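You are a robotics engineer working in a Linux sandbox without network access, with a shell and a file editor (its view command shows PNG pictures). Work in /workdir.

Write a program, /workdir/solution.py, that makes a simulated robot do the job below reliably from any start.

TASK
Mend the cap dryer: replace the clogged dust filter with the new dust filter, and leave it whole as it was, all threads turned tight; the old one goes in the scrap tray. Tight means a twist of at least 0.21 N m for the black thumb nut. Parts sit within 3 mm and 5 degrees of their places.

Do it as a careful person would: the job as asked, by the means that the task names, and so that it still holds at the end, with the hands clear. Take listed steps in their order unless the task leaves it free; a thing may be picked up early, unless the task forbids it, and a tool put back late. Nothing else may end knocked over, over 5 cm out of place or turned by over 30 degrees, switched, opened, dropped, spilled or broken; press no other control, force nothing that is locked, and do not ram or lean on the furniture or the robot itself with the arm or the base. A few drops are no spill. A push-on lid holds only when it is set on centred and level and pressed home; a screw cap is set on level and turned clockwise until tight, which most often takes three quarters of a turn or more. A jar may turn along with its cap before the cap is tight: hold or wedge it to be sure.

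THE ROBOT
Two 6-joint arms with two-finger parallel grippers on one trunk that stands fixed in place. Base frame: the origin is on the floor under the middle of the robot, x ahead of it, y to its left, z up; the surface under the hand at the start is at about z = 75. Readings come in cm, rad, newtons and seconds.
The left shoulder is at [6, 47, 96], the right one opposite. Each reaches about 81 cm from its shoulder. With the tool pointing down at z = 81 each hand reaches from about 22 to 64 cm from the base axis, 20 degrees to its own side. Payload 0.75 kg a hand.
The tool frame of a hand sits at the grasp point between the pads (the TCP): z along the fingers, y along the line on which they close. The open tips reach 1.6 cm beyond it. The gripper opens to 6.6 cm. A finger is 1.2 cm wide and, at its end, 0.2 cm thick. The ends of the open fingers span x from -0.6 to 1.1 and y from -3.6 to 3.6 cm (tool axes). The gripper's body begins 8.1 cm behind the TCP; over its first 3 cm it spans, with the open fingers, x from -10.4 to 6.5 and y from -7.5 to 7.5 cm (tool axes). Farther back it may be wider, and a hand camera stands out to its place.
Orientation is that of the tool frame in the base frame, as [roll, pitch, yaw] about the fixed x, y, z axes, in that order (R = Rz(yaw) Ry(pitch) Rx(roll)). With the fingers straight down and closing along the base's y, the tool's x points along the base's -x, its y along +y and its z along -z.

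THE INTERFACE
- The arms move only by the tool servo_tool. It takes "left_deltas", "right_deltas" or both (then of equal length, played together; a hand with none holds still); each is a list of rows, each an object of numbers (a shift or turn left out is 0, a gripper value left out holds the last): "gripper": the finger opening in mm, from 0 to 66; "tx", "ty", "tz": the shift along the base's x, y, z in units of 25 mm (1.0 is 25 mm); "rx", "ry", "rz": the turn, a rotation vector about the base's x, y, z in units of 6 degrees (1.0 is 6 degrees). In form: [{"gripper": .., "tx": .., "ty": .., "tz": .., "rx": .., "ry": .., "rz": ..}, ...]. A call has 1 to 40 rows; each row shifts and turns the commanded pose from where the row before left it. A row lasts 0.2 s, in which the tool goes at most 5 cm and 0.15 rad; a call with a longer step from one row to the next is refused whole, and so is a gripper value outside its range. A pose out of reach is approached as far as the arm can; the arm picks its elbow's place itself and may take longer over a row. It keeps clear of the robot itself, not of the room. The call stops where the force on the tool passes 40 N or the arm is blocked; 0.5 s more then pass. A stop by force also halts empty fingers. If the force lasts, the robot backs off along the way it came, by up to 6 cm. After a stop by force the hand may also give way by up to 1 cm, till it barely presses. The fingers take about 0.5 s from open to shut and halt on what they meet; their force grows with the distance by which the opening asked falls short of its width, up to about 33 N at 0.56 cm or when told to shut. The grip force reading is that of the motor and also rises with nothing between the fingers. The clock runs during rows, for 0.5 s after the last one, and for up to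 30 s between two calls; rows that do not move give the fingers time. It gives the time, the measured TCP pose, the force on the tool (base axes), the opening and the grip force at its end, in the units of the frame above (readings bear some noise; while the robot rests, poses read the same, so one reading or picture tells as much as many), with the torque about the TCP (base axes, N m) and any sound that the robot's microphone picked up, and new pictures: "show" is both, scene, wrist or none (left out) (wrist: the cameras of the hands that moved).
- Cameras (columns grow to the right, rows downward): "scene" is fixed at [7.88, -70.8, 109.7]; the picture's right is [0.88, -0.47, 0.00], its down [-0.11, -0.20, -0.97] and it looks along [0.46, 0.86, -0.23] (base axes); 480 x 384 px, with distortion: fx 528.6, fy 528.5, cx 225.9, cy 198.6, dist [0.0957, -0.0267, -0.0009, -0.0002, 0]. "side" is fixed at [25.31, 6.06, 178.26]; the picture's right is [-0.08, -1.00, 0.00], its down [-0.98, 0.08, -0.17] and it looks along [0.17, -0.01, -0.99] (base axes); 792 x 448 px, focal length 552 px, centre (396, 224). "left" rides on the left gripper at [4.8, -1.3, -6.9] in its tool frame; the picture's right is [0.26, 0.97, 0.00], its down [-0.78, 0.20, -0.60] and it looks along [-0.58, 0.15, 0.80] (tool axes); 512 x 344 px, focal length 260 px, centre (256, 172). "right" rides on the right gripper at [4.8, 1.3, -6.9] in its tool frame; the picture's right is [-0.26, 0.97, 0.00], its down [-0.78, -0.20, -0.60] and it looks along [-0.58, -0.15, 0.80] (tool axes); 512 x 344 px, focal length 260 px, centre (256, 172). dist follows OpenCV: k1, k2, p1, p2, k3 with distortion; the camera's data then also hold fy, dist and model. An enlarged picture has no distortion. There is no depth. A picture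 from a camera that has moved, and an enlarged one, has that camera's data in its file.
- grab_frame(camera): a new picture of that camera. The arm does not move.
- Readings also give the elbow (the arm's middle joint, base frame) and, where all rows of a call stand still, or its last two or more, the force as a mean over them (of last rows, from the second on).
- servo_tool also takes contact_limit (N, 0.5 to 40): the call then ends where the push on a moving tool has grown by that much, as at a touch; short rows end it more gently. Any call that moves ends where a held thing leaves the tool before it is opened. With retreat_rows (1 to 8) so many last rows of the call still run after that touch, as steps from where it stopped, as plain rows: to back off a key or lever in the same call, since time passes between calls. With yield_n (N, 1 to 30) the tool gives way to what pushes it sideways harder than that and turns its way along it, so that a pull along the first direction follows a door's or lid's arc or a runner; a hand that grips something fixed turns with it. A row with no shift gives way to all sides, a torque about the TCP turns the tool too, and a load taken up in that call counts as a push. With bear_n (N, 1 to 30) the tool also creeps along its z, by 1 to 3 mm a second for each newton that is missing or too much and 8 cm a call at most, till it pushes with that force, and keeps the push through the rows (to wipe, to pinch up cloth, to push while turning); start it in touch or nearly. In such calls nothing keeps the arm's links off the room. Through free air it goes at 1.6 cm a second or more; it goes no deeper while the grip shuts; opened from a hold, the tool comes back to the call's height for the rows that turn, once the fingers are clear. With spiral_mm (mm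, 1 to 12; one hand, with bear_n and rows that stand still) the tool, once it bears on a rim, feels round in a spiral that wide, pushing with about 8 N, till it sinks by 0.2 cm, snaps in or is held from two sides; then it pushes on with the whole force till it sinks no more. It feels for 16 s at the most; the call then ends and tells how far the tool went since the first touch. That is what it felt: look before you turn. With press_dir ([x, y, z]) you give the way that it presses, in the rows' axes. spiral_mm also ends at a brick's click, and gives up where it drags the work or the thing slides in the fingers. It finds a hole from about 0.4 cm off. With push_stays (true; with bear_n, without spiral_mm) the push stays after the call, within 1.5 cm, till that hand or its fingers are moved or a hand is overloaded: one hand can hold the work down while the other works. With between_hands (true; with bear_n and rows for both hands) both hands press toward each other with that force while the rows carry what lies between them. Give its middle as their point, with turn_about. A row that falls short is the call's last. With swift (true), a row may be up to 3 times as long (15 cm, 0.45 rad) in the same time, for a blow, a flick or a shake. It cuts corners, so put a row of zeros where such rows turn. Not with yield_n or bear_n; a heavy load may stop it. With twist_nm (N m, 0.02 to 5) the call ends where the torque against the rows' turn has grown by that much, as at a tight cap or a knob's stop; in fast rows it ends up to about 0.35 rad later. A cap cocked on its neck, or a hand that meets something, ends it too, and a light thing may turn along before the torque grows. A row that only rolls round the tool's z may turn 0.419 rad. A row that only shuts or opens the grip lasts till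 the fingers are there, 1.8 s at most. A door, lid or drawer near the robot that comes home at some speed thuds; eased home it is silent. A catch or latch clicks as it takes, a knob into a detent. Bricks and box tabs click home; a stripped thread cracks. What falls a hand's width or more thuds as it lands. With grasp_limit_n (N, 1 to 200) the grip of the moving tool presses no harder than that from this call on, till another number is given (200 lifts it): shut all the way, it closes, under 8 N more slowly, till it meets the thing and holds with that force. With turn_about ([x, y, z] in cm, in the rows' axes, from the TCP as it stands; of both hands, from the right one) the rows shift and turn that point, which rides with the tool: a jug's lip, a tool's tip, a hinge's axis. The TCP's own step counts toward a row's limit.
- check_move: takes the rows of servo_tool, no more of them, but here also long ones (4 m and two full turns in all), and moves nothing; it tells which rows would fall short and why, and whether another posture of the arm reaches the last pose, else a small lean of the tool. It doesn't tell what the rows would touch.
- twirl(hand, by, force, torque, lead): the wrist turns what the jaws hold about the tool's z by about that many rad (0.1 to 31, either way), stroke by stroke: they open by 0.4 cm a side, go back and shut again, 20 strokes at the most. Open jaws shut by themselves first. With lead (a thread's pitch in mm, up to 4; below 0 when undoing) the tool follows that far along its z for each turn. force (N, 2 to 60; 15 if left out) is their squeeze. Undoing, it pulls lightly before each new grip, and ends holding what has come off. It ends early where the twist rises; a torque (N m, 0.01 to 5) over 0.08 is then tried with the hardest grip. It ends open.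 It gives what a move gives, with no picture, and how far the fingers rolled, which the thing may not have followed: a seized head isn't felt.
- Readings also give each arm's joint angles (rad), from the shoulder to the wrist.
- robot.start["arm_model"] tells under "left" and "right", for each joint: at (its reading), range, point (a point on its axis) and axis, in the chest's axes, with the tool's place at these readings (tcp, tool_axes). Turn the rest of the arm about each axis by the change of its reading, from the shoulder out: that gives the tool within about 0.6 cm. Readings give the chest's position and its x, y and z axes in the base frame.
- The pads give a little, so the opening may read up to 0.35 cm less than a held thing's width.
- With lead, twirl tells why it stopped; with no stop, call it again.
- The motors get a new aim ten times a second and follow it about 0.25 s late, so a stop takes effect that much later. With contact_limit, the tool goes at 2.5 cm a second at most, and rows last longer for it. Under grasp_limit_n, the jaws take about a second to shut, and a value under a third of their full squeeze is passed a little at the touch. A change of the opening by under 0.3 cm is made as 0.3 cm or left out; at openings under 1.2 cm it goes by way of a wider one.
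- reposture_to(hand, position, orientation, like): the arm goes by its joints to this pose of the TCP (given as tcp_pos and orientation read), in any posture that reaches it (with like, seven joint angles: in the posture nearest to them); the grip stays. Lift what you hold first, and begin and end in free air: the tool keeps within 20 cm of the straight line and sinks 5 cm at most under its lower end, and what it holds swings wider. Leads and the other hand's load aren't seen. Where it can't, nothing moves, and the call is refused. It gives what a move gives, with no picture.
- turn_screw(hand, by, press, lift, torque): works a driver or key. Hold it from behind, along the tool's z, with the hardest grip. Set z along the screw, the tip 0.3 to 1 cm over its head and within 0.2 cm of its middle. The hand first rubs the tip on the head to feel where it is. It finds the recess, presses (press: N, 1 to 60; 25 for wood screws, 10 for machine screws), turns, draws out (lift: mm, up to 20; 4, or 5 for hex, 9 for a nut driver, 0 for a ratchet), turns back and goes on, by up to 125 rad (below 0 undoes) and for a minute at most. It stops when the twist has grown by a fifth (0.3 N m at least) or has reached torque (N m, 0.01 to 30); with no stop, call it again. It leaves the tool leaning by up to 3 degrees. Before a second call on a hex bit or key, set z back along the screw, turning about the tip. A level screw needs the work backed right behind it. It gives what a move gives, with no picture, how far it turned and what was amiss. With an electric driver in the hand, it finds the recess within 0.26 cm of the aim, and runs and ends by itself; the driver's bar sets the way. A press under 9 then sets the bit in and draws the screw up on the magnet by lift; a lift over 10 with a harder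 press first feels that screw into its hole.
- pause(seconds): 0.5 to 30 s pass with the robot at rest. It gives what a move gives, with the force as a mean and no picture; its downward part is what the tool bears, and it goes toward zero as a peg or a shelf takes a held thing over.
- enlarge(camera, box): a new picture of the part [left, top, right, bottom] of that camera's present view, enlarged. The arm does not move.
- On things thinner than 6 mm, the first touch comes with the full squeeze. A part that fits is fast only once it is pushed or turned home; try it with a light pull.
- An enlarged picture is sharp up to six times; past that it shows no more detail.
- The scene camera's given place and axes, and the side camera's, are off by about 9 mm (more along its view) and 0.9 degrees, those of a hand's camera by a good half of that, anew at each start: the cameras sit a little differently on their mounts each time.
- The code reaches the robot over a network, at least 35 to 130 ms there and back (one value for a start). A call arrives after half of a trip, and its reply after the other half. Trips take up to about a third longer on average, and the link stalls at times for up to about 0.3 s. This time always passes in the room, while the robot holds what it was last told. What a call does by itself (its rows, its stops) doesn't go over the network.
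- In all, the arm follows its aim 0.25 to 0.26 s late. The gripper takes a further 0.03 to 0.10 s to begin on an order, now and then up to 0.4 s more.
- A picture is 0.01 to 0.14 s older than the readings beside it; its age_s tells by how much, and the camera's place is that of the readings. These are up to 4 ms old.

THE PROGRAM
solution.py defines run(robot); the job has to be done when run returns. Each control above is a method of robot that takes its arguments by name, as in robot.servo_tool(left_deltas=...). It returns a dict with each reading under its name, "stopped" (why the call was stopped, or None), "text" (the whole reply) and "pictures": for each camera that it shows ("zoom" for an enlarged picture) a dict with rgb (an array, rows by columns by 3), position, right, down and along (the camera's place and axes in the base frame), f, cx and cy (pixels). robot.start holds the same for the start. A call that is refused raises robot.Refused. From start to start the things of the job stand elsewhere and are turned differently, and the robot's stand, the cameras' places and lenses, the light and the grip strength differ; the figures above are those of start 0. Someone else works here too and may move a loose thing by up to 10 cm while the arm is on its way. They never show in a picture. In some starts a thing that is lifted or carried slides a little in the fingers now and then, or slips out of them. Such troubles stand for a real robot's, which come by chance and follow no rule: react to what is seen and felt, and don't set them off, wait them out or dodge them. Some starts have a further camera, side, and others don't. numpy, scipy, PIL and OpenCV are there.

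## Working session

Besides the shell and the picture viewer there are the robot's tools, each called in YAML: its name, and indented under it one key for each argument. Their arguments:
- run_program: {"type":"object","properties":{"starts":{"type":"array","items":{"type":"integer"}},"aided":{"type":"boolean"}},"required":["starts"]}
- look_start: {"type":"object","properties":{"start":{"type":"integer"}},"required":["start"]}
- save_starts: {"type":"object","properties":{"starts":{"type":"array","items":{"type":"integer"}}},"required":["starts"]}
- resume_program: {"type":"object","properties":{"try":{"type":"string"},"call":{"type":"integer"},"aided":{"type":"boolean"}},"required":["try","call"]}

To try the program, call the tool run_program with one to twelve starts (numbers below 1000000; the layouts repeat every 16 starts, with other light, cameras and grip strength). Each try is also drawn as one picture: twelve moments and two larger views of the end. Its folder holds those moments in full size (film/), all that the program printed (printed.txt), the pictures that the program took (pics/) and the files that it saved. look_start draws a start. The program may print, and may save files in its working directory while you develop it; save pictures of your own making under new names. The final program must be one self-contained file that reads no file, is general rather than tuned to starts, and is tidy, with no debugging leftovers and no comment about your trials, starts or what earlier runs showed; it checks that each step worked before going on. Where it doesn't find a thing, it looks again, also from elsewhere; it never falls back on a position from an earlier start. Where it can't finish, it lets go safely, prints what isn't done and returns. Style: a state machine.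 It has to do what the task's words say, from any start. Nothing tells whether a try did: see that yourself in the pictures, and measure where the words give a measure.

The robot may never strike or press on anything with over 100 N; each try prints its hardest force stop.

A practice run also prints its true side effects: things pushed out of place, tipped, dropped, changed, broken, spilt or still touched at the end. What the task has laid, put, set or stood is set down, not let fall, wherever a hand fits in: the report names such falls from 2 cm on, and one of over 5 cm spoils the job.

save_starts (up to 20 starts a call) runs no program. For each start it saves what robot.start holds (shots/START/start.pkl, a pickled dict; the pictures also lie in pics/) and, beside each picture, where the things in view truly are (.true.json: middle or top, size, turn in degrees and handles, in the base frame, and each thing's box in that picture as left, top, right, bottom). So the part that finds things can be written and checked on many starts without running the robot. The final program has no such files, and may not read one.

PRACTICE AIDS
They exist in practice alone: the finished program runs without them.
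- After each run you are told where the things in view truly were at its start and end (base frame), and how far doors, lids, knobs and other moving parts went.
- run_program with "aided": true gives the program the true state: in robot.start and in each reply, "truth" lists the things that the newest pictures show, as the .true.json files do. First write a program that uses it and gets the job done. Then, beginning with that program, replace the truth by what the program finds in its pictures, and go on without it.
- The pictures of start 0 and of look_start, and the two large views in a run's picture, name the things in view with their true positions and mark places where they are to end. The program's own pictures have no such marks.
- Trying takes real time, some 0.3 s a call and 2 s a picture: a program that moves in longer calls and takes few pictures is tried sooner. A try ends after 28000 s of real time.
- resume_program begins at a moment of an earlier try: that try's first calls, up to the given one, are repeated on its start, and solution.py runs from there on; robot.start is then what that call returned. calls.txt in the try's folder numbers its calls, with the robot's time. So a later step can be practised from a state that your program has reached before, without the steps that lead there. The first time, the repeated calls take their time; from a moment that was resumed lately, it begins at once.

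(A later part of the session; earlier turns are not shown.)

View /workdir/v/m.png

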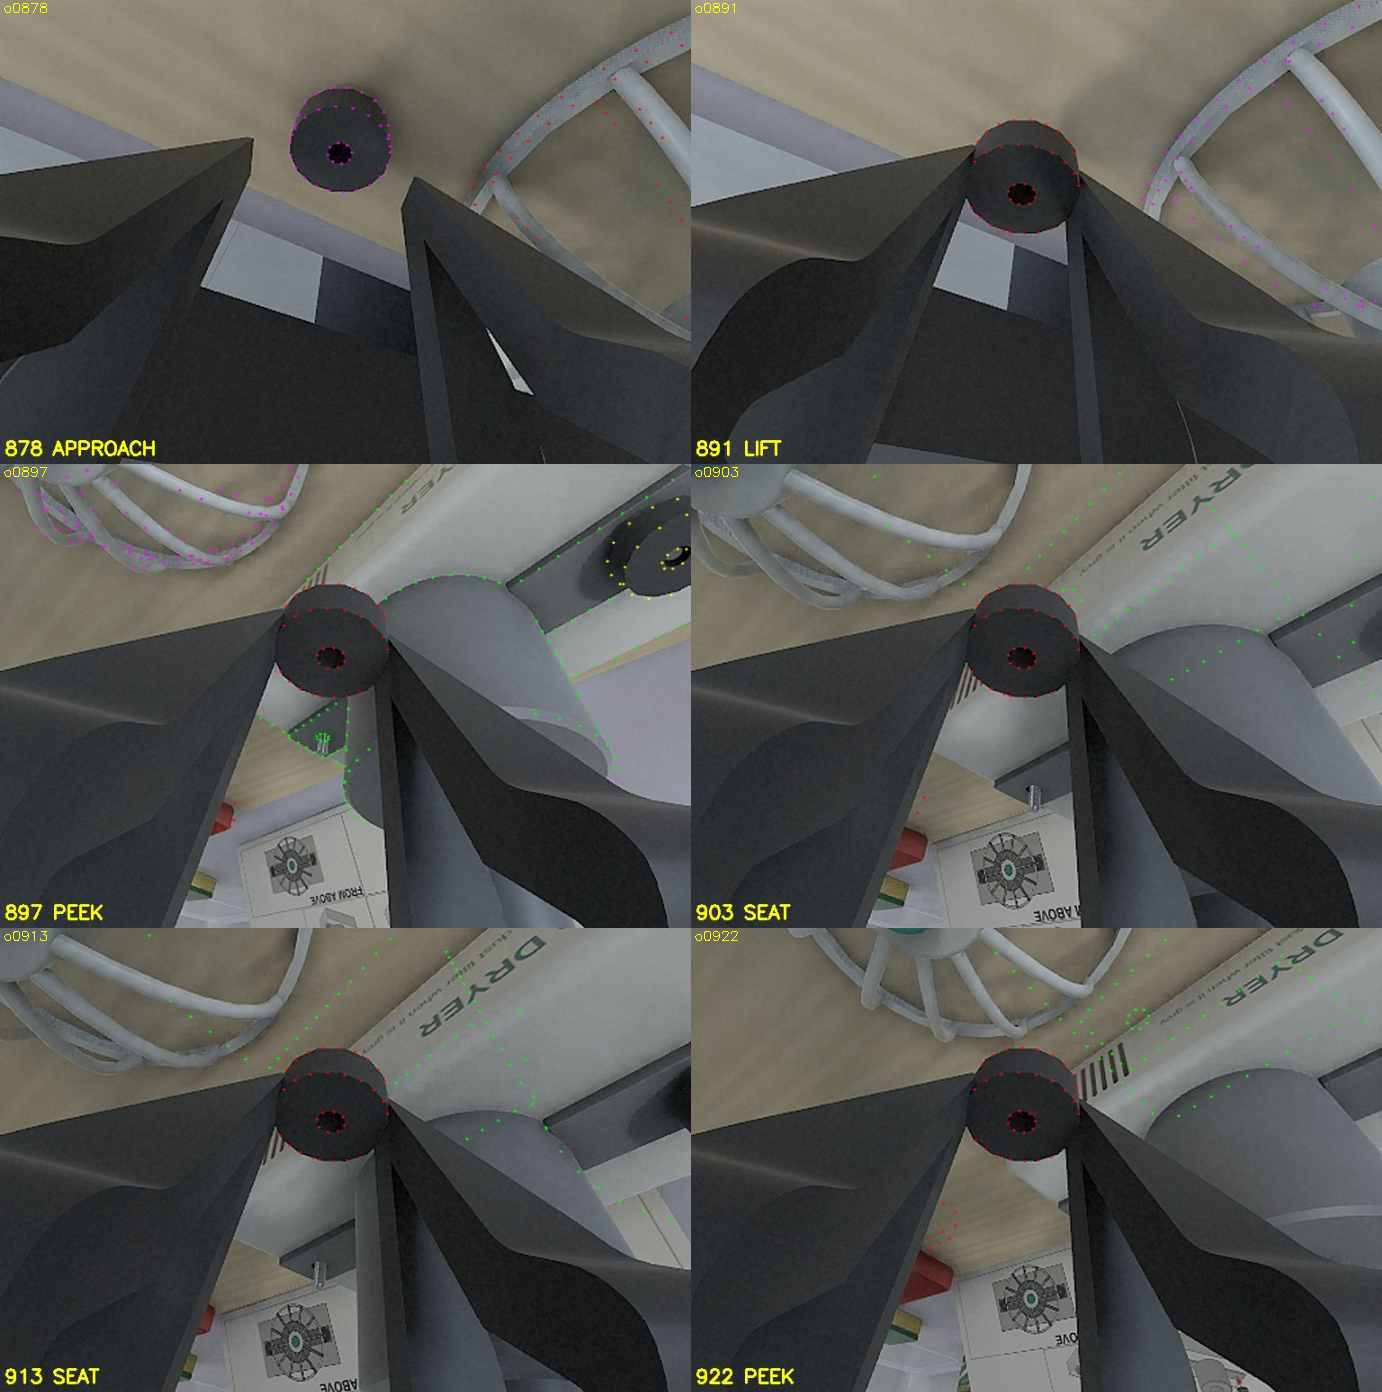

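```bash
cd /workdir && cat src/g_belief.py src/h_parts.py
```

```text
# ---------------------------------------------------------------- the dryer's place and the arms' offsets

DRIFT = np.array([0.003, 0.004, 0.006, 0.007, 0.007, 0.012])   # of the joint offsets, over a long move
GOOD_VIEW = 45   # edge samples of the dryer; a view with fewer is trusted less


class Belief:
    """A Kalman filter over both arms' joint offsets and the dryer's x, y, z and yaw."""

    def __init__(self, arms):
        self.arms, self.dryer = arms, None
        self.P = spread_of(*[0.02, 0.025, 0.04, 0.04, 0.04, 0.04] * 2, 3.0, 3.0, 0.2, 0.2)
        for arm in arms:   # the offsets turn the hand by degrees, but move its tips by millimetres only
            tool = shift(38, 10 * arm.side, 95) @ pointing_down(math.pi, 0.0)
            block, J = self.block(arm), arm.chain.jacobian(arm.chain.solve(tool))[:3]
            self.P[block, block] = inv(inv(self.P[block, block]) + J.T @ J / 0.4 ** 2)

    def block(self, arm):
        k = 6 * self.arms.index(arm)
        return slice(k, k + 6)

    def loosen(self, distance, turn):
        self.P[12:, 12:] += spread_of(distance, distance, 0, turn)

    def dragged(self, x, way):
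        """The dryer's point at x has been drawn that way; its other end has trailed after it."""
        along = self.dryer[:3, 0]
        self.dryer = shift(*way) @ self.dryer @ shift(x) @ spin("z", np.cross(along, way)[2] / (2 * x)) @ shift(-x)
        self.loosen(0.3, 0.03)

    def slopes(self, arm, point):
        """How a thing at point seems to shift and turn as the arm's offsets change."""
        block = self.block(arm)
        self.P[block, block] += spread_of(*DRIFT * min(norm(arm.travel), 1.0))
        arm.travel = np.zeros(6)
        carry = np.eye(6)
        carry[:3, 3:] = -skew(point - arm.T[:3, 3])
        H = np.zeros((6, 16))
        H[:, block] = -carry @ arm.jacobian
        return H

    def spread_at(self, arm, point):
        """How far off a thing at point may seem to this arm."""
        H = self.slopes(arm, point)
        return H @ self.P @ H.T

    def prediction(self, arm):
        H = self.slopes(arm, self.dryer[:3, 3])
        H[[0, 1, 2, 5], [12, 13, 14, 15]] = 1
        return H, H @ self.P @ H.T + spread_of(0.02, 0.02, 0.02, 0.001, 0.001, 0.001)

    def sight(self, arm, view, solids, others=(), radius=0.0, turns=(0.0,)):
        """Look for the dryer up to radius from where it is expected, and take in what the view shows."""
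        S = self.prediction(arm)[1]
        fit = locate(view, solids, self.dryer, S, others)[0]
        if radius:
            loose = S + spread_of(0.5, 0.5, 0.05, 0.005, 0.005, 0.04)
            other = locate(view, solids, self.dryer, loose, others, radius, turns)[0]
            if other.holds(0.45, 40) and other.merit > 1.15 * fit.merit + 3:
                fit, jump = other, twist_between(self.dryer, other.T)
                if jump @ np.linalg.solve(S, jump) > 16:
                    self.loosen(norm(jump[:2]), jump[5])
        return self.take_in(arm, view, solids, others, fit.T)

    def take_in(self, arm, view, solids, others, start):
        """Fit the dryer from start and update the belief. Gives how many edge samples agreed, or 0 if too few did."""
        H, S = self.prediction(arm)
        trust = np.clip(len(view.outline(Placed(solids, start), others)) / GOOD_VIEW, 0.3, 1.0) ** 2
        fit = fit_edges(view, solids, start, self.dryer, trust * S, others, (3, 2))
        if not fit.holds(0.42, 14):
            return 0
        change = self.P @ H.T @ np.linalg.solve(S, twist_between(self.dryer, fit.T))
        gain = trust * fit.information @ inv(trust * S @ fit.information + np.eye(6))
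        self.P -= self.P @ H.T @ gain @ H @ self.P
        self.P = (self.P + self.P.T) / 2
        for each in self.arms:
            each.offsets = each.offsets + change[self.block(each)]
        self.dryer = nudged(self.dryer, np.r_[change[12:15], 0, 0, change[15]])
        arm.place_view(view)
        return fit.count
# ---------------------------------------------------------------- the dryer's parts, and what stands round them

HEADINGS = around(24)
HALF_ROUND = around(36)[:18]   # the base and the hood look the same turned half round

PLATFORM = (17.3, 83.7)   # x and z of the front edge of the robot's own stand
BOARD_TOP = 75.8
BOARD_HALF = np.array([17.5, 32.0])
TRAY = [Box(6.25, 6.25, 0.0, 2.5)]
TRAY_FLOOR = 0.4
TILTED = 0.12   # a part that tilts more leans on something

STUD_X = 8.2
BASE_TOP = 5.5
BASE = Box(10.5, 5.75, 0.25, BASE_TOP, 0.7)
POST = Cylinder(0.37, 5.5, 11.5, drawn="")
STUDS = {x: Cylinder(0.3, 5.5, 7.0, x, "st") for x in (-STUD_X, STUD_X)}


class Site(enum.Enum):
    DRYER, BOARD, TRAY, HAND, ASTRAY = range(5)


class Part:
    """A part that is gripped across an upright round handle, width wide, at the height grip above its foot.

    Coming down to its seat, its foot is free of the dryer down to clear and meets a pin or a hole at entry.
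    On the board it takes up about the radius bulk.
    yaw_cost is that of seating it turned to another of the HEADINGS than it came with.
    """

    round, yaw_cost = True, 0.5
    turns = (0.0,)   # at which to look for it when it may have been moved
    leeway = 0.3     # how far beside its seat it may seem to sit
    drift = 0.15     # as it begins to press, the soft arm slides the part twice so far away from its shoulder
    guide = 0.0      # the height above its foot of the hole or pin that finds the seat
    threaded = False
    shifted = False  # whether it has had to make room

    def __init__(self, name, seat_x, seat_z):
        self.name, self.seat = name, shift(seat_x, 0.0, seat_z)
        self.site, self.pose = Site.DRYER, None

    @property
    def gape(self):
        return self.width + 1.6

    def lies_at(self, site, T):
        """The part is off the dryer."""
        self.site, self.pose = site, T


class Disc(Part):
    width, entry, clear, bulk = 2.08, 11.5, 13.0, 4.5

    def __init__(self, name, seat_z, thickness, inner):
        super().__init__(name, 0.0, seat_z)
        self.grip, self.top = thickness + 0.85, thickness + 1.3
        self.hull = [Cylinder(3.585, 0.0, thickness), Cylinder(1.1, thickness, self.top, drawn="ts")]
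        self.solids = self.hull + [Ring(inner, thickness), Ring(0.44, self.top)]


class Hood(Part):
    round, yaw_cost, turns = False, math.inf, wrap(HALF_ROUND, math.pi)
    width, grip, top, entry, clear, bulk = 3.45, 11.2, 13.5, 7.2, 13.0, 7.0
    hull = [Cylinder(4.17, 0.0, 7.0), Cylinder(1.8, 7.0, 12.7, drawn="sb"), Cylinder(1.55, 12.7, 13.5, drawn="t"),
            Box(9.68, 1.5, 0.0, 0.5, top_only=True)]
    solids = hull + [Ring(1.38, 13.5), Ring(0.37, 0.5, STUD_X), Ring(0.37, 0.5, -STUD_X)]


class Cage(Part):
    yaw_cost, turns, leeway = np.tile((1.5, math.inf), 12), np.radians([0, -7.5, 7.5, 15]), 0.14
    width, grip, top, entry, clear, bulk, guide = 2.01, 6.8, 7.8, 15.2, 20.3, 8.5, 4.5
    hull = [Cylinder(7.7, 0.0, 2.5), Cylinder(6.3, 2.5, 4.6), Cylinder(4.2, 4.6, 5.95), Cylinder(1.04, 5.95, 7.75)]
    solids = [Ring(7.68, 0.6), Ring(7.23, 0.6), Cylinder(2.18, 5.5, 5.97, drawn="t"), hull[-1],
              Ribs(12, zip((7.4, 7.22, 6.67, 5.8, 4.64, 3.25, 1.69), (0.55, 1.74, 2.87, 3.88, 4.73, 5.38, 5.78)), 0.26)]


class Nut(Part):
    yaw_cost, drift = 0.0, 0.25
    width, grip, top, entry, clear, bulk = 2.5, 1.0, 1.4, 7.2, 9.5, 2.5
    hull = [Cylinder(1.37, 0.35, 1.4)]
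    solids = hull + [Ring(0.33, 1.4)]
    tight_z, pitch, thread_turns = 6.0, 0.1, 6.2

    def __init__(self, name, seat_x):
        super().__init__(name, seat_x, self.tight_z)
        self.threaded = self.tight = True
        self.turns_out, self.height_error, self.wound = 0.0, 0.0, False

    @property
    def rise(self):
        """How far it stands above its tight place."""
        return self.seat[2, 3] - self.tight_z

    def seen_at(self, z):
        """Take in a measured height. Till the nut is wound, that only tells the error of the view."""
        if not self.wound:
            self.height_error = z - self.seat[2, 3]
        self.seat = shift(self.seat[0, 3], 0.0, self.tight_z + np.clip(z - self.height_error - self.tight_z, 0.0, 0.7))

    def lies_at(self, site, T):
        super().lies_at(site, T)
        self.threaded, self.tight, self.turns_out = False, False, self.thread_turns
        self.seat = shift(self.seat[0, 3], 0.0, self.tight_z + self.pitch * self.thread_turns)


class Bench:
    """Where everything is."""

    def __init__(self, belief):
        self.belief, self.board, self.tray = belief, None, None
        self.bad_spots = []   # where a part couldn't be set down
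        self.cage, self.hood = Cage("dome cage", 0.0, 13.4), Hood("air hood", 0.0, 5.5)
        self.nuts = [Nut("first thumb nut", -STUD_X), Nut("second thumb nut", STUD_X)]
        self.guard, self.charcoal = Disc("filter guard", 10.0, 0.4, 3.25), Disc("charcoal filter", 8.0, 0.7, 3.36)
        self.clogged, self.fresh = Disc("clogged dust filter", 5.5, 1.2, 3.36), Disc("new dust filter", 5.5, 1.2, 3.36)
        self.fresh.site = None
        self.parts = [self.cage, *self.nuts, self.hood, self.guard, self.charcoal, self.clogged, self.fresh]

    @property
    def dryer(self):
        return self.belief.dryer

    def pose_of(self, part):
        return self.dryer @ part.seat if part.site is Site.DRYER else part.pose

    def site_at(self, T):
        """Where a loose part at the pose T is."""
        if T[2, 3] > BOARD_TOP + 4 or tilt_of(T) > TILTED:
            return Site.ASTRAY
        return Site.TRAY if np.abs(apply(inv(self.tray), T[:3, 3])[:2]).max() < 3.2 else Site.BOARD

    def lift_from(self, part, T, site):
        """How far the part has to rise from the pose T to be free."""
        if site is Site.DRYER or (site is Site.ASTRAY and T[2, 3] > BOARD_TOP + 4):
            return max(2.5, self.dryer[2, 3] + part.clear - T[2, 3])
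        return 5.0 if site is Site.TRAY or tilt_of(T) > TILTED else 2.5

    def could_lie(self, part, T):
        """Whether the part could lie at the pose T: over the dryer, or on a free place of the board."""
        if T[2, 3] > BOARD_TOP + 4:
            return (np.abs(apply(inv(self.dryer), T[:3, 3])[:2]) < BASE.half[:2] + 1.0).all()
        room = min(thing.distance(T[:3, 3] + 0.3 * UP) for thing in self.obstacles(part, tray=False))
        return room > 0.8 * part.hull[0].radius

    def standing(self, but=None):
        return [part for part in self.parts if part.site not in (None, Site.HAND) and part is not but]

    def screens(self, but=None):
        """What may hide a thing from a camera."""
        return [Placed([BASE], self.dryer)] + [Placed(p.solids, self.pose_of(p)) for p in self.standing(but)]

    def dryer_model(self, but=None):
        """The solids by which the dryer is known in a picture, and the things that only hide it."""
        outer = [p for p in (self.cage, self.hood, *self.nuts) if p.site is Site.DRYER and p is not but]
        studs = [STUDS[nut.seat[0, 3]] for nut in self.nuts if nut.site is not Site.DRYER]
        return ([BASE, *studs] + [Placed(p.solids, p.seat) for p in outer],
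                [Placed(p.solids, self.pose_of(p)) for p in self.standing() if p not in outer])

    def obstacles(self, but=None, tray=True):
        things = [Placed([BASE, POST, *STUDS.values()], self.dryer)]
        things += [Placed(part.hull, self.pose_of(part)) for part in self.standing(but)]
        return things + ([Placed(TRAY, self.tray)] if tray else [])

    def surroundings(self, points):
        """The distance from each point to the robot's platform, and to where boxes or a leaflet may stand."""
        x, y, z = np.moveaxis(apply(inv(self.board), points), -1, 0)
        return np.minimum.reduce([corner_distance(points[..., 0] - PLATFORM[0], points[..., 2] - PLATFORM[1]),
                                  corner_distance(BOARD_HALF[1] + 2.0 - np.abs(y), z - 10.6),
                                  corner_distance(BOARD_HALF[0] + 3.5 + 0.25 * z - x, z - 26.0)])

    def room_at(self, points, but=None, tray=True):
        """The distance from each point to the nearest thing."""
        if self.board is None:
            return points[..., 2] - (BOARD_TOP + 23.0)
        return np.minimum.reduce([points[..., 2] - BOARD_TOP, self.surroundings(points)]
                                 + [thing.distance(points) for thing in self.obstacles(but, tray)])

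    def margin_at(self, points):
        """How far each point lies within the board's edge."""
        return (BOARD_HALF - np.abs(apply(inv(self.board), points)[..., :2])).min(axis=-1)
```

```bash
cd /workdir && cat src/c_vision.py src/d_hand.py
```

```text
# ---------------------------------------------------------------- pictures, and fitting solids to their edges


class Camera:
    """A camera at the pose T (right, down, along), with the solids that screen its view."""

    def __init__(self, picture, T, screens=()):
        self.f, self.centre = float(picture["f"]), np.array([picture["cx"], picture["cy"]], float)
        self.size = np.array(picture["rgb"].shape[1::-1], float)
        self.T, self.screens = T, list(screens)

    @property
    def eye(self):
        return self.T[:3, 3]

    def project(self, points):
        local = (np.asarray(points, float) - self.eye) @ self.T[:3, :3]
        depth = np.maximum(local[..., 2:], 0.05)
        return self.f * local[..., :2] / depth + self.centre, depth[..., 0]

    def rays(self, pixels):
        pixels = np.asarray(pixels, float)
        local = np.concatenate([(pixels - self.centre) / self.f, np.ones(pixels.shape[:-1] + (1,))], axis=-1)
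        return local @ self.T[:3, :3].T

    def on_level(self, pixels, z):
        rays = self.rays(pixels)
        return self.eye + rays * ((z - self.eye[2]) / np.minimum(rays[..., 2:], -1e-3))

    def inside(self, pixels):
        return ((pixels > 3) & (pixels < self.size - 3)).all(axis=-1)

    def shows(self, points, others=()):
        pixels, depth = self.project(points)
        return self.inside(pixels) & (depth > 2) & ~hidden(list(others) + self.screens, self.eye, points, 0.1)

    def silhouette(self, thing, spacing=5.0):
        """Samples of the edges that the thing turns to the camera, about so many pixels apart."""
        rows = thing.outline(self.eye, spacing * max(norm(self.eye - thing.T[:3, 3]), 8.0) / self.f)
        return rows[~thing.hides(self.eye, rows[:, :3], -0.04)]

    def outline(self, thing, others=()):
        rows = self.silhouette(thing)
        return rows[self.shows(rows[:, :3], others)]

    def normals(self, rows):
        """Pixels of edge samples, and the edges' outward normals in the picture."""
        pixels = self.project(rows[:, :3])[0]
        along = unit(self.project(rows[:, :3] + 0.01 * rows[:, 3:6])[0] - pixels)
        across = np.c_[-along[:, 1], along[:, 0]]
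        outward = self.project(rows[:, :3] + 0.01 * rows[:, 6:9])[0] - pixels
        return pixels, across * np.where((outward * across).sum(axis=1) < 0, -1, 1)[:, None]

    def slopes(self, points, normals, pivot):
        """How the points' pixels move along their normals as the points shift and turn about the pivot."""
        pixels, depth = self.project(points)
        local = np.c_[self.f * normals, -((pixels - self.centre) * normals).sum(axis=1)] / depth[:, None]
        g = local @ self.T[:3, :3].T
        return np.c_[g, np.cross(points - pivot, g)]

    def expected_spread(self, thing, spread, others=()):
        """The covariance of the thing's twist that a picture from here would leave."""
        rows = self.outline(thing, others)
        J = self.slopes(rows[:, :3], self.normals(rows)[1], thing.T[:3, 3])
        return inv(inv(spread) + 0.1 * J.T @ J)


class View(Camera):
    """A camera with its picture: as lightness and two colour tones, and as a field of edges at twice their angle."""

    def __init__(self, picture, T, screens=()):
        super().__init__(picture, T, screens)
        self.rgb, self.taken_at = picture["rgb"], None
        r, g, b = cv2.split(np.sqrt(self.rgb.astype(np.float32) + 4))
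        light = (r + g + b) / 3
        self.tones = cv2.merge([cv2.GaussianBlur(light, (0, 0), 0.7),
                                cv2.GaussianBlur(10 * (r - b) / light, (0, 0), 1.2),
                                cv2.GaussianBlur(6 * (r + b - 2 * g) / light, (0, 0), 1.2)])
        smooth = cv2.GaussianBlur(self.tones, (0, 0), 1.0)
        gx, gy = cv2.Sobel(smooth, -1, 1, 0) / 4, cv2.Sobel(smooth, -1, 0, 1) / 4
        xx, xy, yy = (gx * gx).sum(-1), (gx * gy).sum(-1), (gy * gy).sum(-1)
        self.field = np.dstack([xx - yy, 2 * xy]) / (xx + yy + 0.3 ** 2)[..., None]

    def sample(self, pixels, image=None):
        return cv2.remap(self.tones if image is None else image, (pixels - 0.5).astype(np.float32), None,
                         cv2.INTER_LINEAR, borderMode=cv2.BORDER_REPLICATE)

    def nearest_edges(self, pixels, normals, reach, brighter_outside=False):
        """For each sample the offset of the likeliest edge within reach, and that edge's clarity (0 to 1)."""
        offsets = np.arange(-math.ceil(reach) - 1.5, math.ceil(reach) + 1.6, 0.5)
        line = pixels[:, None] + offsets[None, :, None] * normals[:, None]
        along = np.c_[-normals[:, 1], normals[:, 0]][:, None]
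        left, middle, right = (self.sample(line + k * along) for k in (-1.5, 0, 1.5))
        tones = (left + middle + right) / 3
        offsets, change = offsets[3:-3], tones[:, 4:] - tones[:, :-4]
        strength = np.maximum(change[..., 0], 0) if brighter_outside else np.linalg.norm(change, axis=-1)
        before, here, after = strength[:, :-2], strength[:, 1:-1], strength[:, 2:]
        slant = 0.6 * np.linalg.norm(right - left, axis=-1)[:, 3:-3]
        clarity = np.maximum(here ** 2 - slant ** 2, 0) / (here ** 2 + slant ** 2 + 0.45 ** 2)
        merit = np.where((here >= before) & (here > after), clarity, 0) * np.exp(-(offsets / reach) ** 2)
        k, best = np.arange(len(pixels)), merit.argmax(axis=1)
        a, b, c = before[k, best], here[k, best], after[k, best]
        found = offsets[best] + 0.25 * np.clip((a - c) / np.minimum(a - 2 * b + c, -1e-6), -2, 2)
        return found, np.where((merit[k, best] > 0) & (b > 0.2), clarity[k, best], 0.0)

    def agreement(self, points, normals):
        """How well each set of points lies on edges that have these normals."""
        pixels, (nx, ny) = self.project(points)[0], normals.T
        edges = self.sample(pixels, self.field)
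        along = np.maximum(edges[..., 0] * (nx * nx - ny * ny) + edges[..., 1] * 2 * nx * ny, 0)
        return ((along - 0.2) * self.inside(pixels)).sum(axis=-1)


class Fit:
    """A fitted pose, with the share and number of edge samples that agree, and what they tell of its twist."""

    def __init__(self, T, share=0.0, count=0, information=np.zeros((6, 6))):
        self.T, self.share, self.count, self.information = T, share, count, information

    @property
    def merit(self):
        return self.count * (self.share - 0.25)

    def holds(self, share=0.45, count=20):
        return self.share >= share and self.count >= count


def fit_step(measures, reach, offset, weight, T):
    """One robust least-squares step from T, given (slopes, misses, clarity) for each view."""
    J, miss, clarity = (np.concatenate(column) for column in zip(*measures))
    step = STILL
    for scale in (0.6, 0.4, 0.3, 0.25):
        w = clarity / (1 + ((miss - J @ step) / (scale * reach + 0.1)) ** 2) ** 2
        information = J.T @ (J * w[:, None])
        step = np.linalg.solve(information + weight, J.T @ (w * miss) + weight @ offset)
    agree = (np.abs(miss - J @ step) < 1.0) & (clarity > 0.2)
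    return Fit(nudged(T, step), float(agree.mean()), int(agree.sum()), information)


def fit_edges(view, solids, start, prior, spread, others=(), reaches=(6, 4, 3, 2, 2)):
    """Fit the solids' pose to the view's edges; spread is the covariance of its twist about prior."""
    fit = Fit(start)
    for reach in reaches:
        rows = view.outline(Placed(solids, fit.T), others)
        if not len(rows):
            return Fit(fit.T)
        pixels, normals = view.normals(rows)
        measure = (view.slopes(rows[:, :3], normals, fit.T[:3, 3]), *view.nearest_edges(pixels, normals, reach))
        fit = fit_step([measure], reach, twist_between(fit.T, prior), inv(spread), fit.T)
    return fit


def sketch(view, solids, T, others):
    """Unhidden edge samples of the solids, in the picture or not, and their normals."""
    rows = view.silhouette(Placed(solids, T), 7.0)
    rows = rows[~hidden(list(others) + view.screens, view.eye, rows[:, :3], 0.0)]
    return rows[:, :3], view.normals(rows)[1]


def scan(view, solids, guess, radius, turns=(0.0,), others=(), keep=4):
    """The poses, up to radius beside guess and turned by any of turns, whose outlines lie best on edges."""
    step = 2.5 * norm(view.eye - guess[:3, 3]) / view.f
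    axis = step * np.arange(-int(radius / step), int(radius / step) + 1)
    moves = grid(axis, axis, [0.0])
    tiles = np.round(moves / 8) * 8
    score = np.zeros((len(turns), len(moves)))
    for tile in np.unique(tiles, axis=0):
        members = (tiles == tile).all(axis=1)
        for k, turn in enumerate(turns):
            points, normals = sketch(view, solids, shift(*tile) @ guess @ spin("z", turn), others)
            if len(points):
                score[k, members] = view.agreement(points + (moves[members] - tile)[:, None], normals)
    best = score.max(axis=0)
    plane = best.reshape(len(axis), -1)
    peaks = np.flatnonzero(plane >= cv2.dilate(plane, np.ones((5, 5), np.uint8)))
    return [shift(*moves[k]) @ guess @ spin("z", turns[score[:, k].argmax()])
            for k in peaks[np.argsort(-best[peaks])[:keep]]]


def likely_poses(view, solids, guess, spread, others=(), keep=3):
    """Of many poses drawn from the spread about guess, those whose outlines lie best on edges."""
    points, normals = sketch(view, solids, guess, others)
    if not len(points):
        return []
    draws = np.random.default_rng(0).standard_normal((4000, 6)) @ np.linalg.cholesky(spread).T

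    def scores(twists):
        moved = points + twists[:, None, :3] + np.cross(twists[:, None, 3:], points - guess[:3, 3])
        return view.agreement(moved, normals)

    twists = 1.3 * draws
    for scale in (0.4, 0.15):
        twists = (twists[np.argsort(-scores(twists))[:8], None] + scale * draws[:1600].reshape(8, -1, 6)).reshape(-1, 6)
    merit = scores(twists).reshape(8, -1)
    best = twists.reshape(8, -1, 6)[np.arange(8), merit.argmax(axis=1)]
    return [nudged(guess, twist) for twist in best[np.argsort(-merit.max(axis=1))[:keep]]]


def locate(view, solids, guess, spread, others=(), radius=0.0, turns=(0.0,)):
    """Fits of the solids within the spread about guess, and from a scan round it, the best first."""
    fits = [fit_edges(view, solids, start, guess, spread, others)
            for start in [guess] + likely_poses(view, solids, guess, spread, others)]
    if radius:
        fits += [fit_edges(view, solids, start, start, spread, others)
                 for start in scan(view, solids, guess, radius, turns, others)]
    return sorted(fits, key=lambda fit: -fit.merit)


def find_patch(views, has_colour, half, guess, radius, turns, others=()):
    """The level rectangle of that half size, near guess, that best covers what has the colour.

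    Gives its pose, and how well what is seen of it has the colour (-1 to 1).
    """
    step, reach = 0.4, radius + norm(half) + 3
    axis = np.arange(-round(reach / step), round(reach / step) + 1) * step
    points = apply(guess, grid(axis, axis, [0.0]))
    votes, seen = np.zeros((2, len(points)))
    for view in views:
        shown = view.shows(points, others)
        pixels = view.project(points[shown])[0].astype(int)
        votes[shown] += np.where(has_colour(*view.tones[pixels[:, 1], pixels[:, 0], 1:].T), 1.0, -1.0)
        seen += shown
    chart = np.c_[votes / np.maximum(seen, 1), seen > 0].reshape(len(axis), len(axis), 2)
    inner, outer = (tuple(2 * round(h / step) + 1 for h in half[::-1] + rim) for rim in (0.0, 2.0))
    away, best = np.hypot(axis[:, None], axis), (-np.inf,)
    for turn in turns:
        back = cv2.getRotationMatrix2D((len(axis) // 2,) * 2, -math.degrees(turn), 1.0)
        turned = cv2.warpAffine(chart, back, chart.shape[:2])
        within, wider = (cv2.boxFilter(turned, -1, size, normalize=False) for size in (inner, outer))
        spilt = (wider - within).sum(axis=-1) / 2
        score = np.where(away < radius, within[..., 0] - spilt - 3 * away, -np.inf)
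        i, j = np.unravel_index(score.argmax(), score.shape)
        if score[i, j] > best[0]:
            cover = within[i, j, 0] / max(within[i, j, 1], 0.2 * np.prod(inner))
            best = (score[i, j], guess @ spin("z", turn) @ shift(axis[i], axis[j]), cover)
    return best[1:]
# ---------------------------------------------------------------- the gripper

TIP_FRAME = shift(0.27, 0.0, 1.5) @ spin("y", 0.062)   # between the finger tips, in the tool frame
PADS = apply(TIP_FRAME, (0.0, 0.0, -0.4))              # where the pads bear


def pointing_down(heading, lean):
    """The tool with its camera towards heading, leaning that way."""
    return spin("z", heading) @ spin("x", math.pi) @ spin("y", -np.asarray(lean))


def finger_edges(opening):
    """Samples of the three straight edges of each finger that stand against the background."""
    rows, y = [], opening / 2
    for s in (-1, 1):
        inner, outer = np.array([-0.273, s * 0.089, -1]), np.array([0.273, s * 0.423, -1])
        near, far = np.array([0.497, s * (y + 0.222), 0]), np.array([-0.497, s * y, 0])
        rows += [line_samples((-0.42, s * y, 0), (0.42, s * y, 0), (0, -0.3 * s, 1), 0.1),
                 line_samples(far + 0.15 * inner, far + 3.3 * inner, (-1, -0.3 * s, 0), 0.15),
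                 line_samples(near + 0.15 * outer, near + 3.3 * outer, (1, 0.5 * s, 0), 0.15)]
    return carried(TIP_FRAME, stack(rows))


def finger_screen(T, opening):
    """What the fingers hide from their camera."""
    solids, y = [], opening / 2
    for s in (-1, 1):
        solids.append(Convex([(0, 0, 1, 0), (0, 0, -1, 5.2), (1, 0, 0.273, 0.5), (-1, 0, 0.273, 0.5),
                              (0, -s, -0.089, -y), (0, s, 0.423, y + 0.23)]))
        solids.append(Convex([(0, 0, 1, -4.9), (0, 0, -1, 9), (1, 0, 0, 2.6), (-1, 0, 0, 2.4),
                              (1, 0, 1, -3.1), (0, -s, 0, -y - 0.4), (0, s, 0, y + 2.4)]))
    return Placed(solids, T @ TIP_FRAME)


def finger_points(opening):
    """Points along the fingers' corners, in the tool frame."""
    h, sx, sy, outer = grid((0, 0.7, 1.5, 2.5, 4, 5.5, 7.5), (-1, 1), (-1, 1), (0, 1)).T
    y = opening / 2 + np.where(outer, np.minimum(0.23 + 0.423 * h, 2.4), 0.089 * h)
    return apply(TIP_FRAME, np.c_[sx * (0.5 + 0.273 * h), sy * y, -h])


def body_points(side):
    """Points on the gripper's rail, motor and camera, in the tool frame."""
    boxes = [Box(2.5, 7.5, -11.5, -8.1), Box(3.95, 2.4, -14.0, -8.3, x=-6.45),
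             Box(2.1, 1.25, -10.0, -6.3, x=4.6, y=-1.45 * side)]
    return np.vstack([box.skin() for box in boxes])


def nominal_mount(side):
    along = unit(np.array([-0.577, side * 0.153, 0.802]))
    right = unit(np.cross(along, UP))
    return pose((4.77, -side * 1.26, -7.0), np.c_[right, np.cross(along, right), along])


def fit_mount(shots, nominal):
    """The camera's pose in the tool frame, fitted to the fingers in (picture, opening) pairs."""
    views = [(View(picture, nominal), finger_edges(opening)) for picture, opening in shots]
    moves = grid(*[span(-1.44, 1.44, 0.12)] * 3)
    score = -0.02 * (moves ** 2).sum(axis=1)
    for view, rows in views:
        rows, light = rows[::2], np.log(view.tones[..., 0])
        normals = view.normals(rows)[1]
        pixels = view.project(rows[None, :, :3] - moves[:, None])[0]
        contrast = view.sample(pixels + 3 * normals, light) - view.sample(pixels - 3 * normals, light)
        score += np.clip(contrast, -0.3, 0.3).mean(axis=1)
    fit, weight = Fit(shift(*moves[score.argmax()]) @ nominal), inv(spread_of(0.5, 0.5, 0.5, 0.006, 0.006, 0.006))
    for reach in (8, 5, 3, 2, 2):
        measures = []
        for view, rows in views:
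            view.T = fit.T
            rows = rows[view.shows(rows[:, :3])]
            pixels, normals = view.normals(rows)
            measures.append((-view.slopes(rows[:, :3], normals, view.eye),
                             *view.nearest_edges(pixels, normals, reach, brighter_outside=True)))
        fit = fit_step(measures, reach, twist_between(fit.T, nominal), weight, fit.T)
    return fit
```

```bash
cd /workdir && cat > /tmp/p1.py <<'E'
import re,glob,collections
pk=[];st=collections.defaultdict(list)
for f in sorted(glob.glob('/workdir/runs/04[3-8]_*/log.txt')):
    run=f.split('/')[-2]; state=None
    for l in open(f):
        m=re.match(r'(\d+) t=\d+ real=\d+ (\w+) (.{0,12})',l)
        if m:
            state,part=m[2],m[3]
            if state=='PEEK': pk.append((run,m[1],part,[]))
            continue
        m=re.match(r'\s+(\d+) sight (\w+) ([\d.]+)/(\d+)',l)
        if m and state=='PEEK': pk[-1][3].append((m[2][0],float(m[3]),int(m[4])))
        if m and state=='SEAT': st[part].append((run,m[1],m[2][0],float(m[3]),int(m[4])))
print(len(pk))
for p in pk:
    if len(p[3])>1 or p[3] and p[3][0][1]<0.6: print(p)
for part,v in st.items():
    bad=[x for x in v if x[2]=='F']
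    print(part,len(v),'failed',len(bad))
    for x in bad:
        if x[4]/max(x[3],.01)>25: print('    ',x,round(x[4]/max(x[3],.01)))
E
python3 /tmp/p1.py
```

```text
125
('046_start155', '813', 'air hood ', [('o', 0.74, 37), ('o', 0.77, 30)])
('046_start155', '1370', 'dome cage ', [('o', 0.59, 120)])
('047_start164', '645', 'air hood ', [('o', 0.73, 33), ('o', 0.88, 53)])
('047_start166', '792', 'air hood ', [('o', 0.9, 43), ('o', 0.92, 58)])
('048_start165', '631', 'air hood ', [('o', 0.8, 37), ('o', 0.71, 25)])
('048_start172', '638', 'air hood ', [('o', 0.8, 39), ('o', 0.86, 31)])
('048_start172', '1207', 'dome cage ', [('o', 0.66, 35), ('o', 0.77, 53)])
('048_start173', '563', 'filter guard', [('o', 0.65, 36), ('o', 0.91, 72)])
('048_start173', '613', 'air hood ', [('o', 1.0, 39), ('o', 0.47, 25)])
('048_start174', '627', 'air hood ', [('o', 0.77, 43), ('o', 0.86, 62)])
('048_start174', '1015', 'dome cage ', [('o', 0.55, 63)])
('048_start177', '919', 'first thumb ', [('F', 0.24, 30), ('F', 0.2, 13), ('o', 0.52, 14)])
new dust fil 29 failed 0
charcoal fil 29 failed 0
filter guard 29 failed 0
air hood  44 failed 14
     ('043_start134', '1014', 'F', 0.48, 16) 33
     ('043_start134', '1020', 'F', 0.63, 17) 27
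second thumb 55 failed 0
first thumb  56 failed 6
     ('048_start177', '903', 'F', 0.23, 18) 78
     ('048_start177', '913', 'F', 0.05, 4) 80
     ('048_start177', '941', 'F', 0.24, 19) 79
     ('048_start177', '952', 'F', 0.3, 27) 90
     ('048_start177', '955', 'F', 0.23, 29) 126
dome cage  98 failed 0
```

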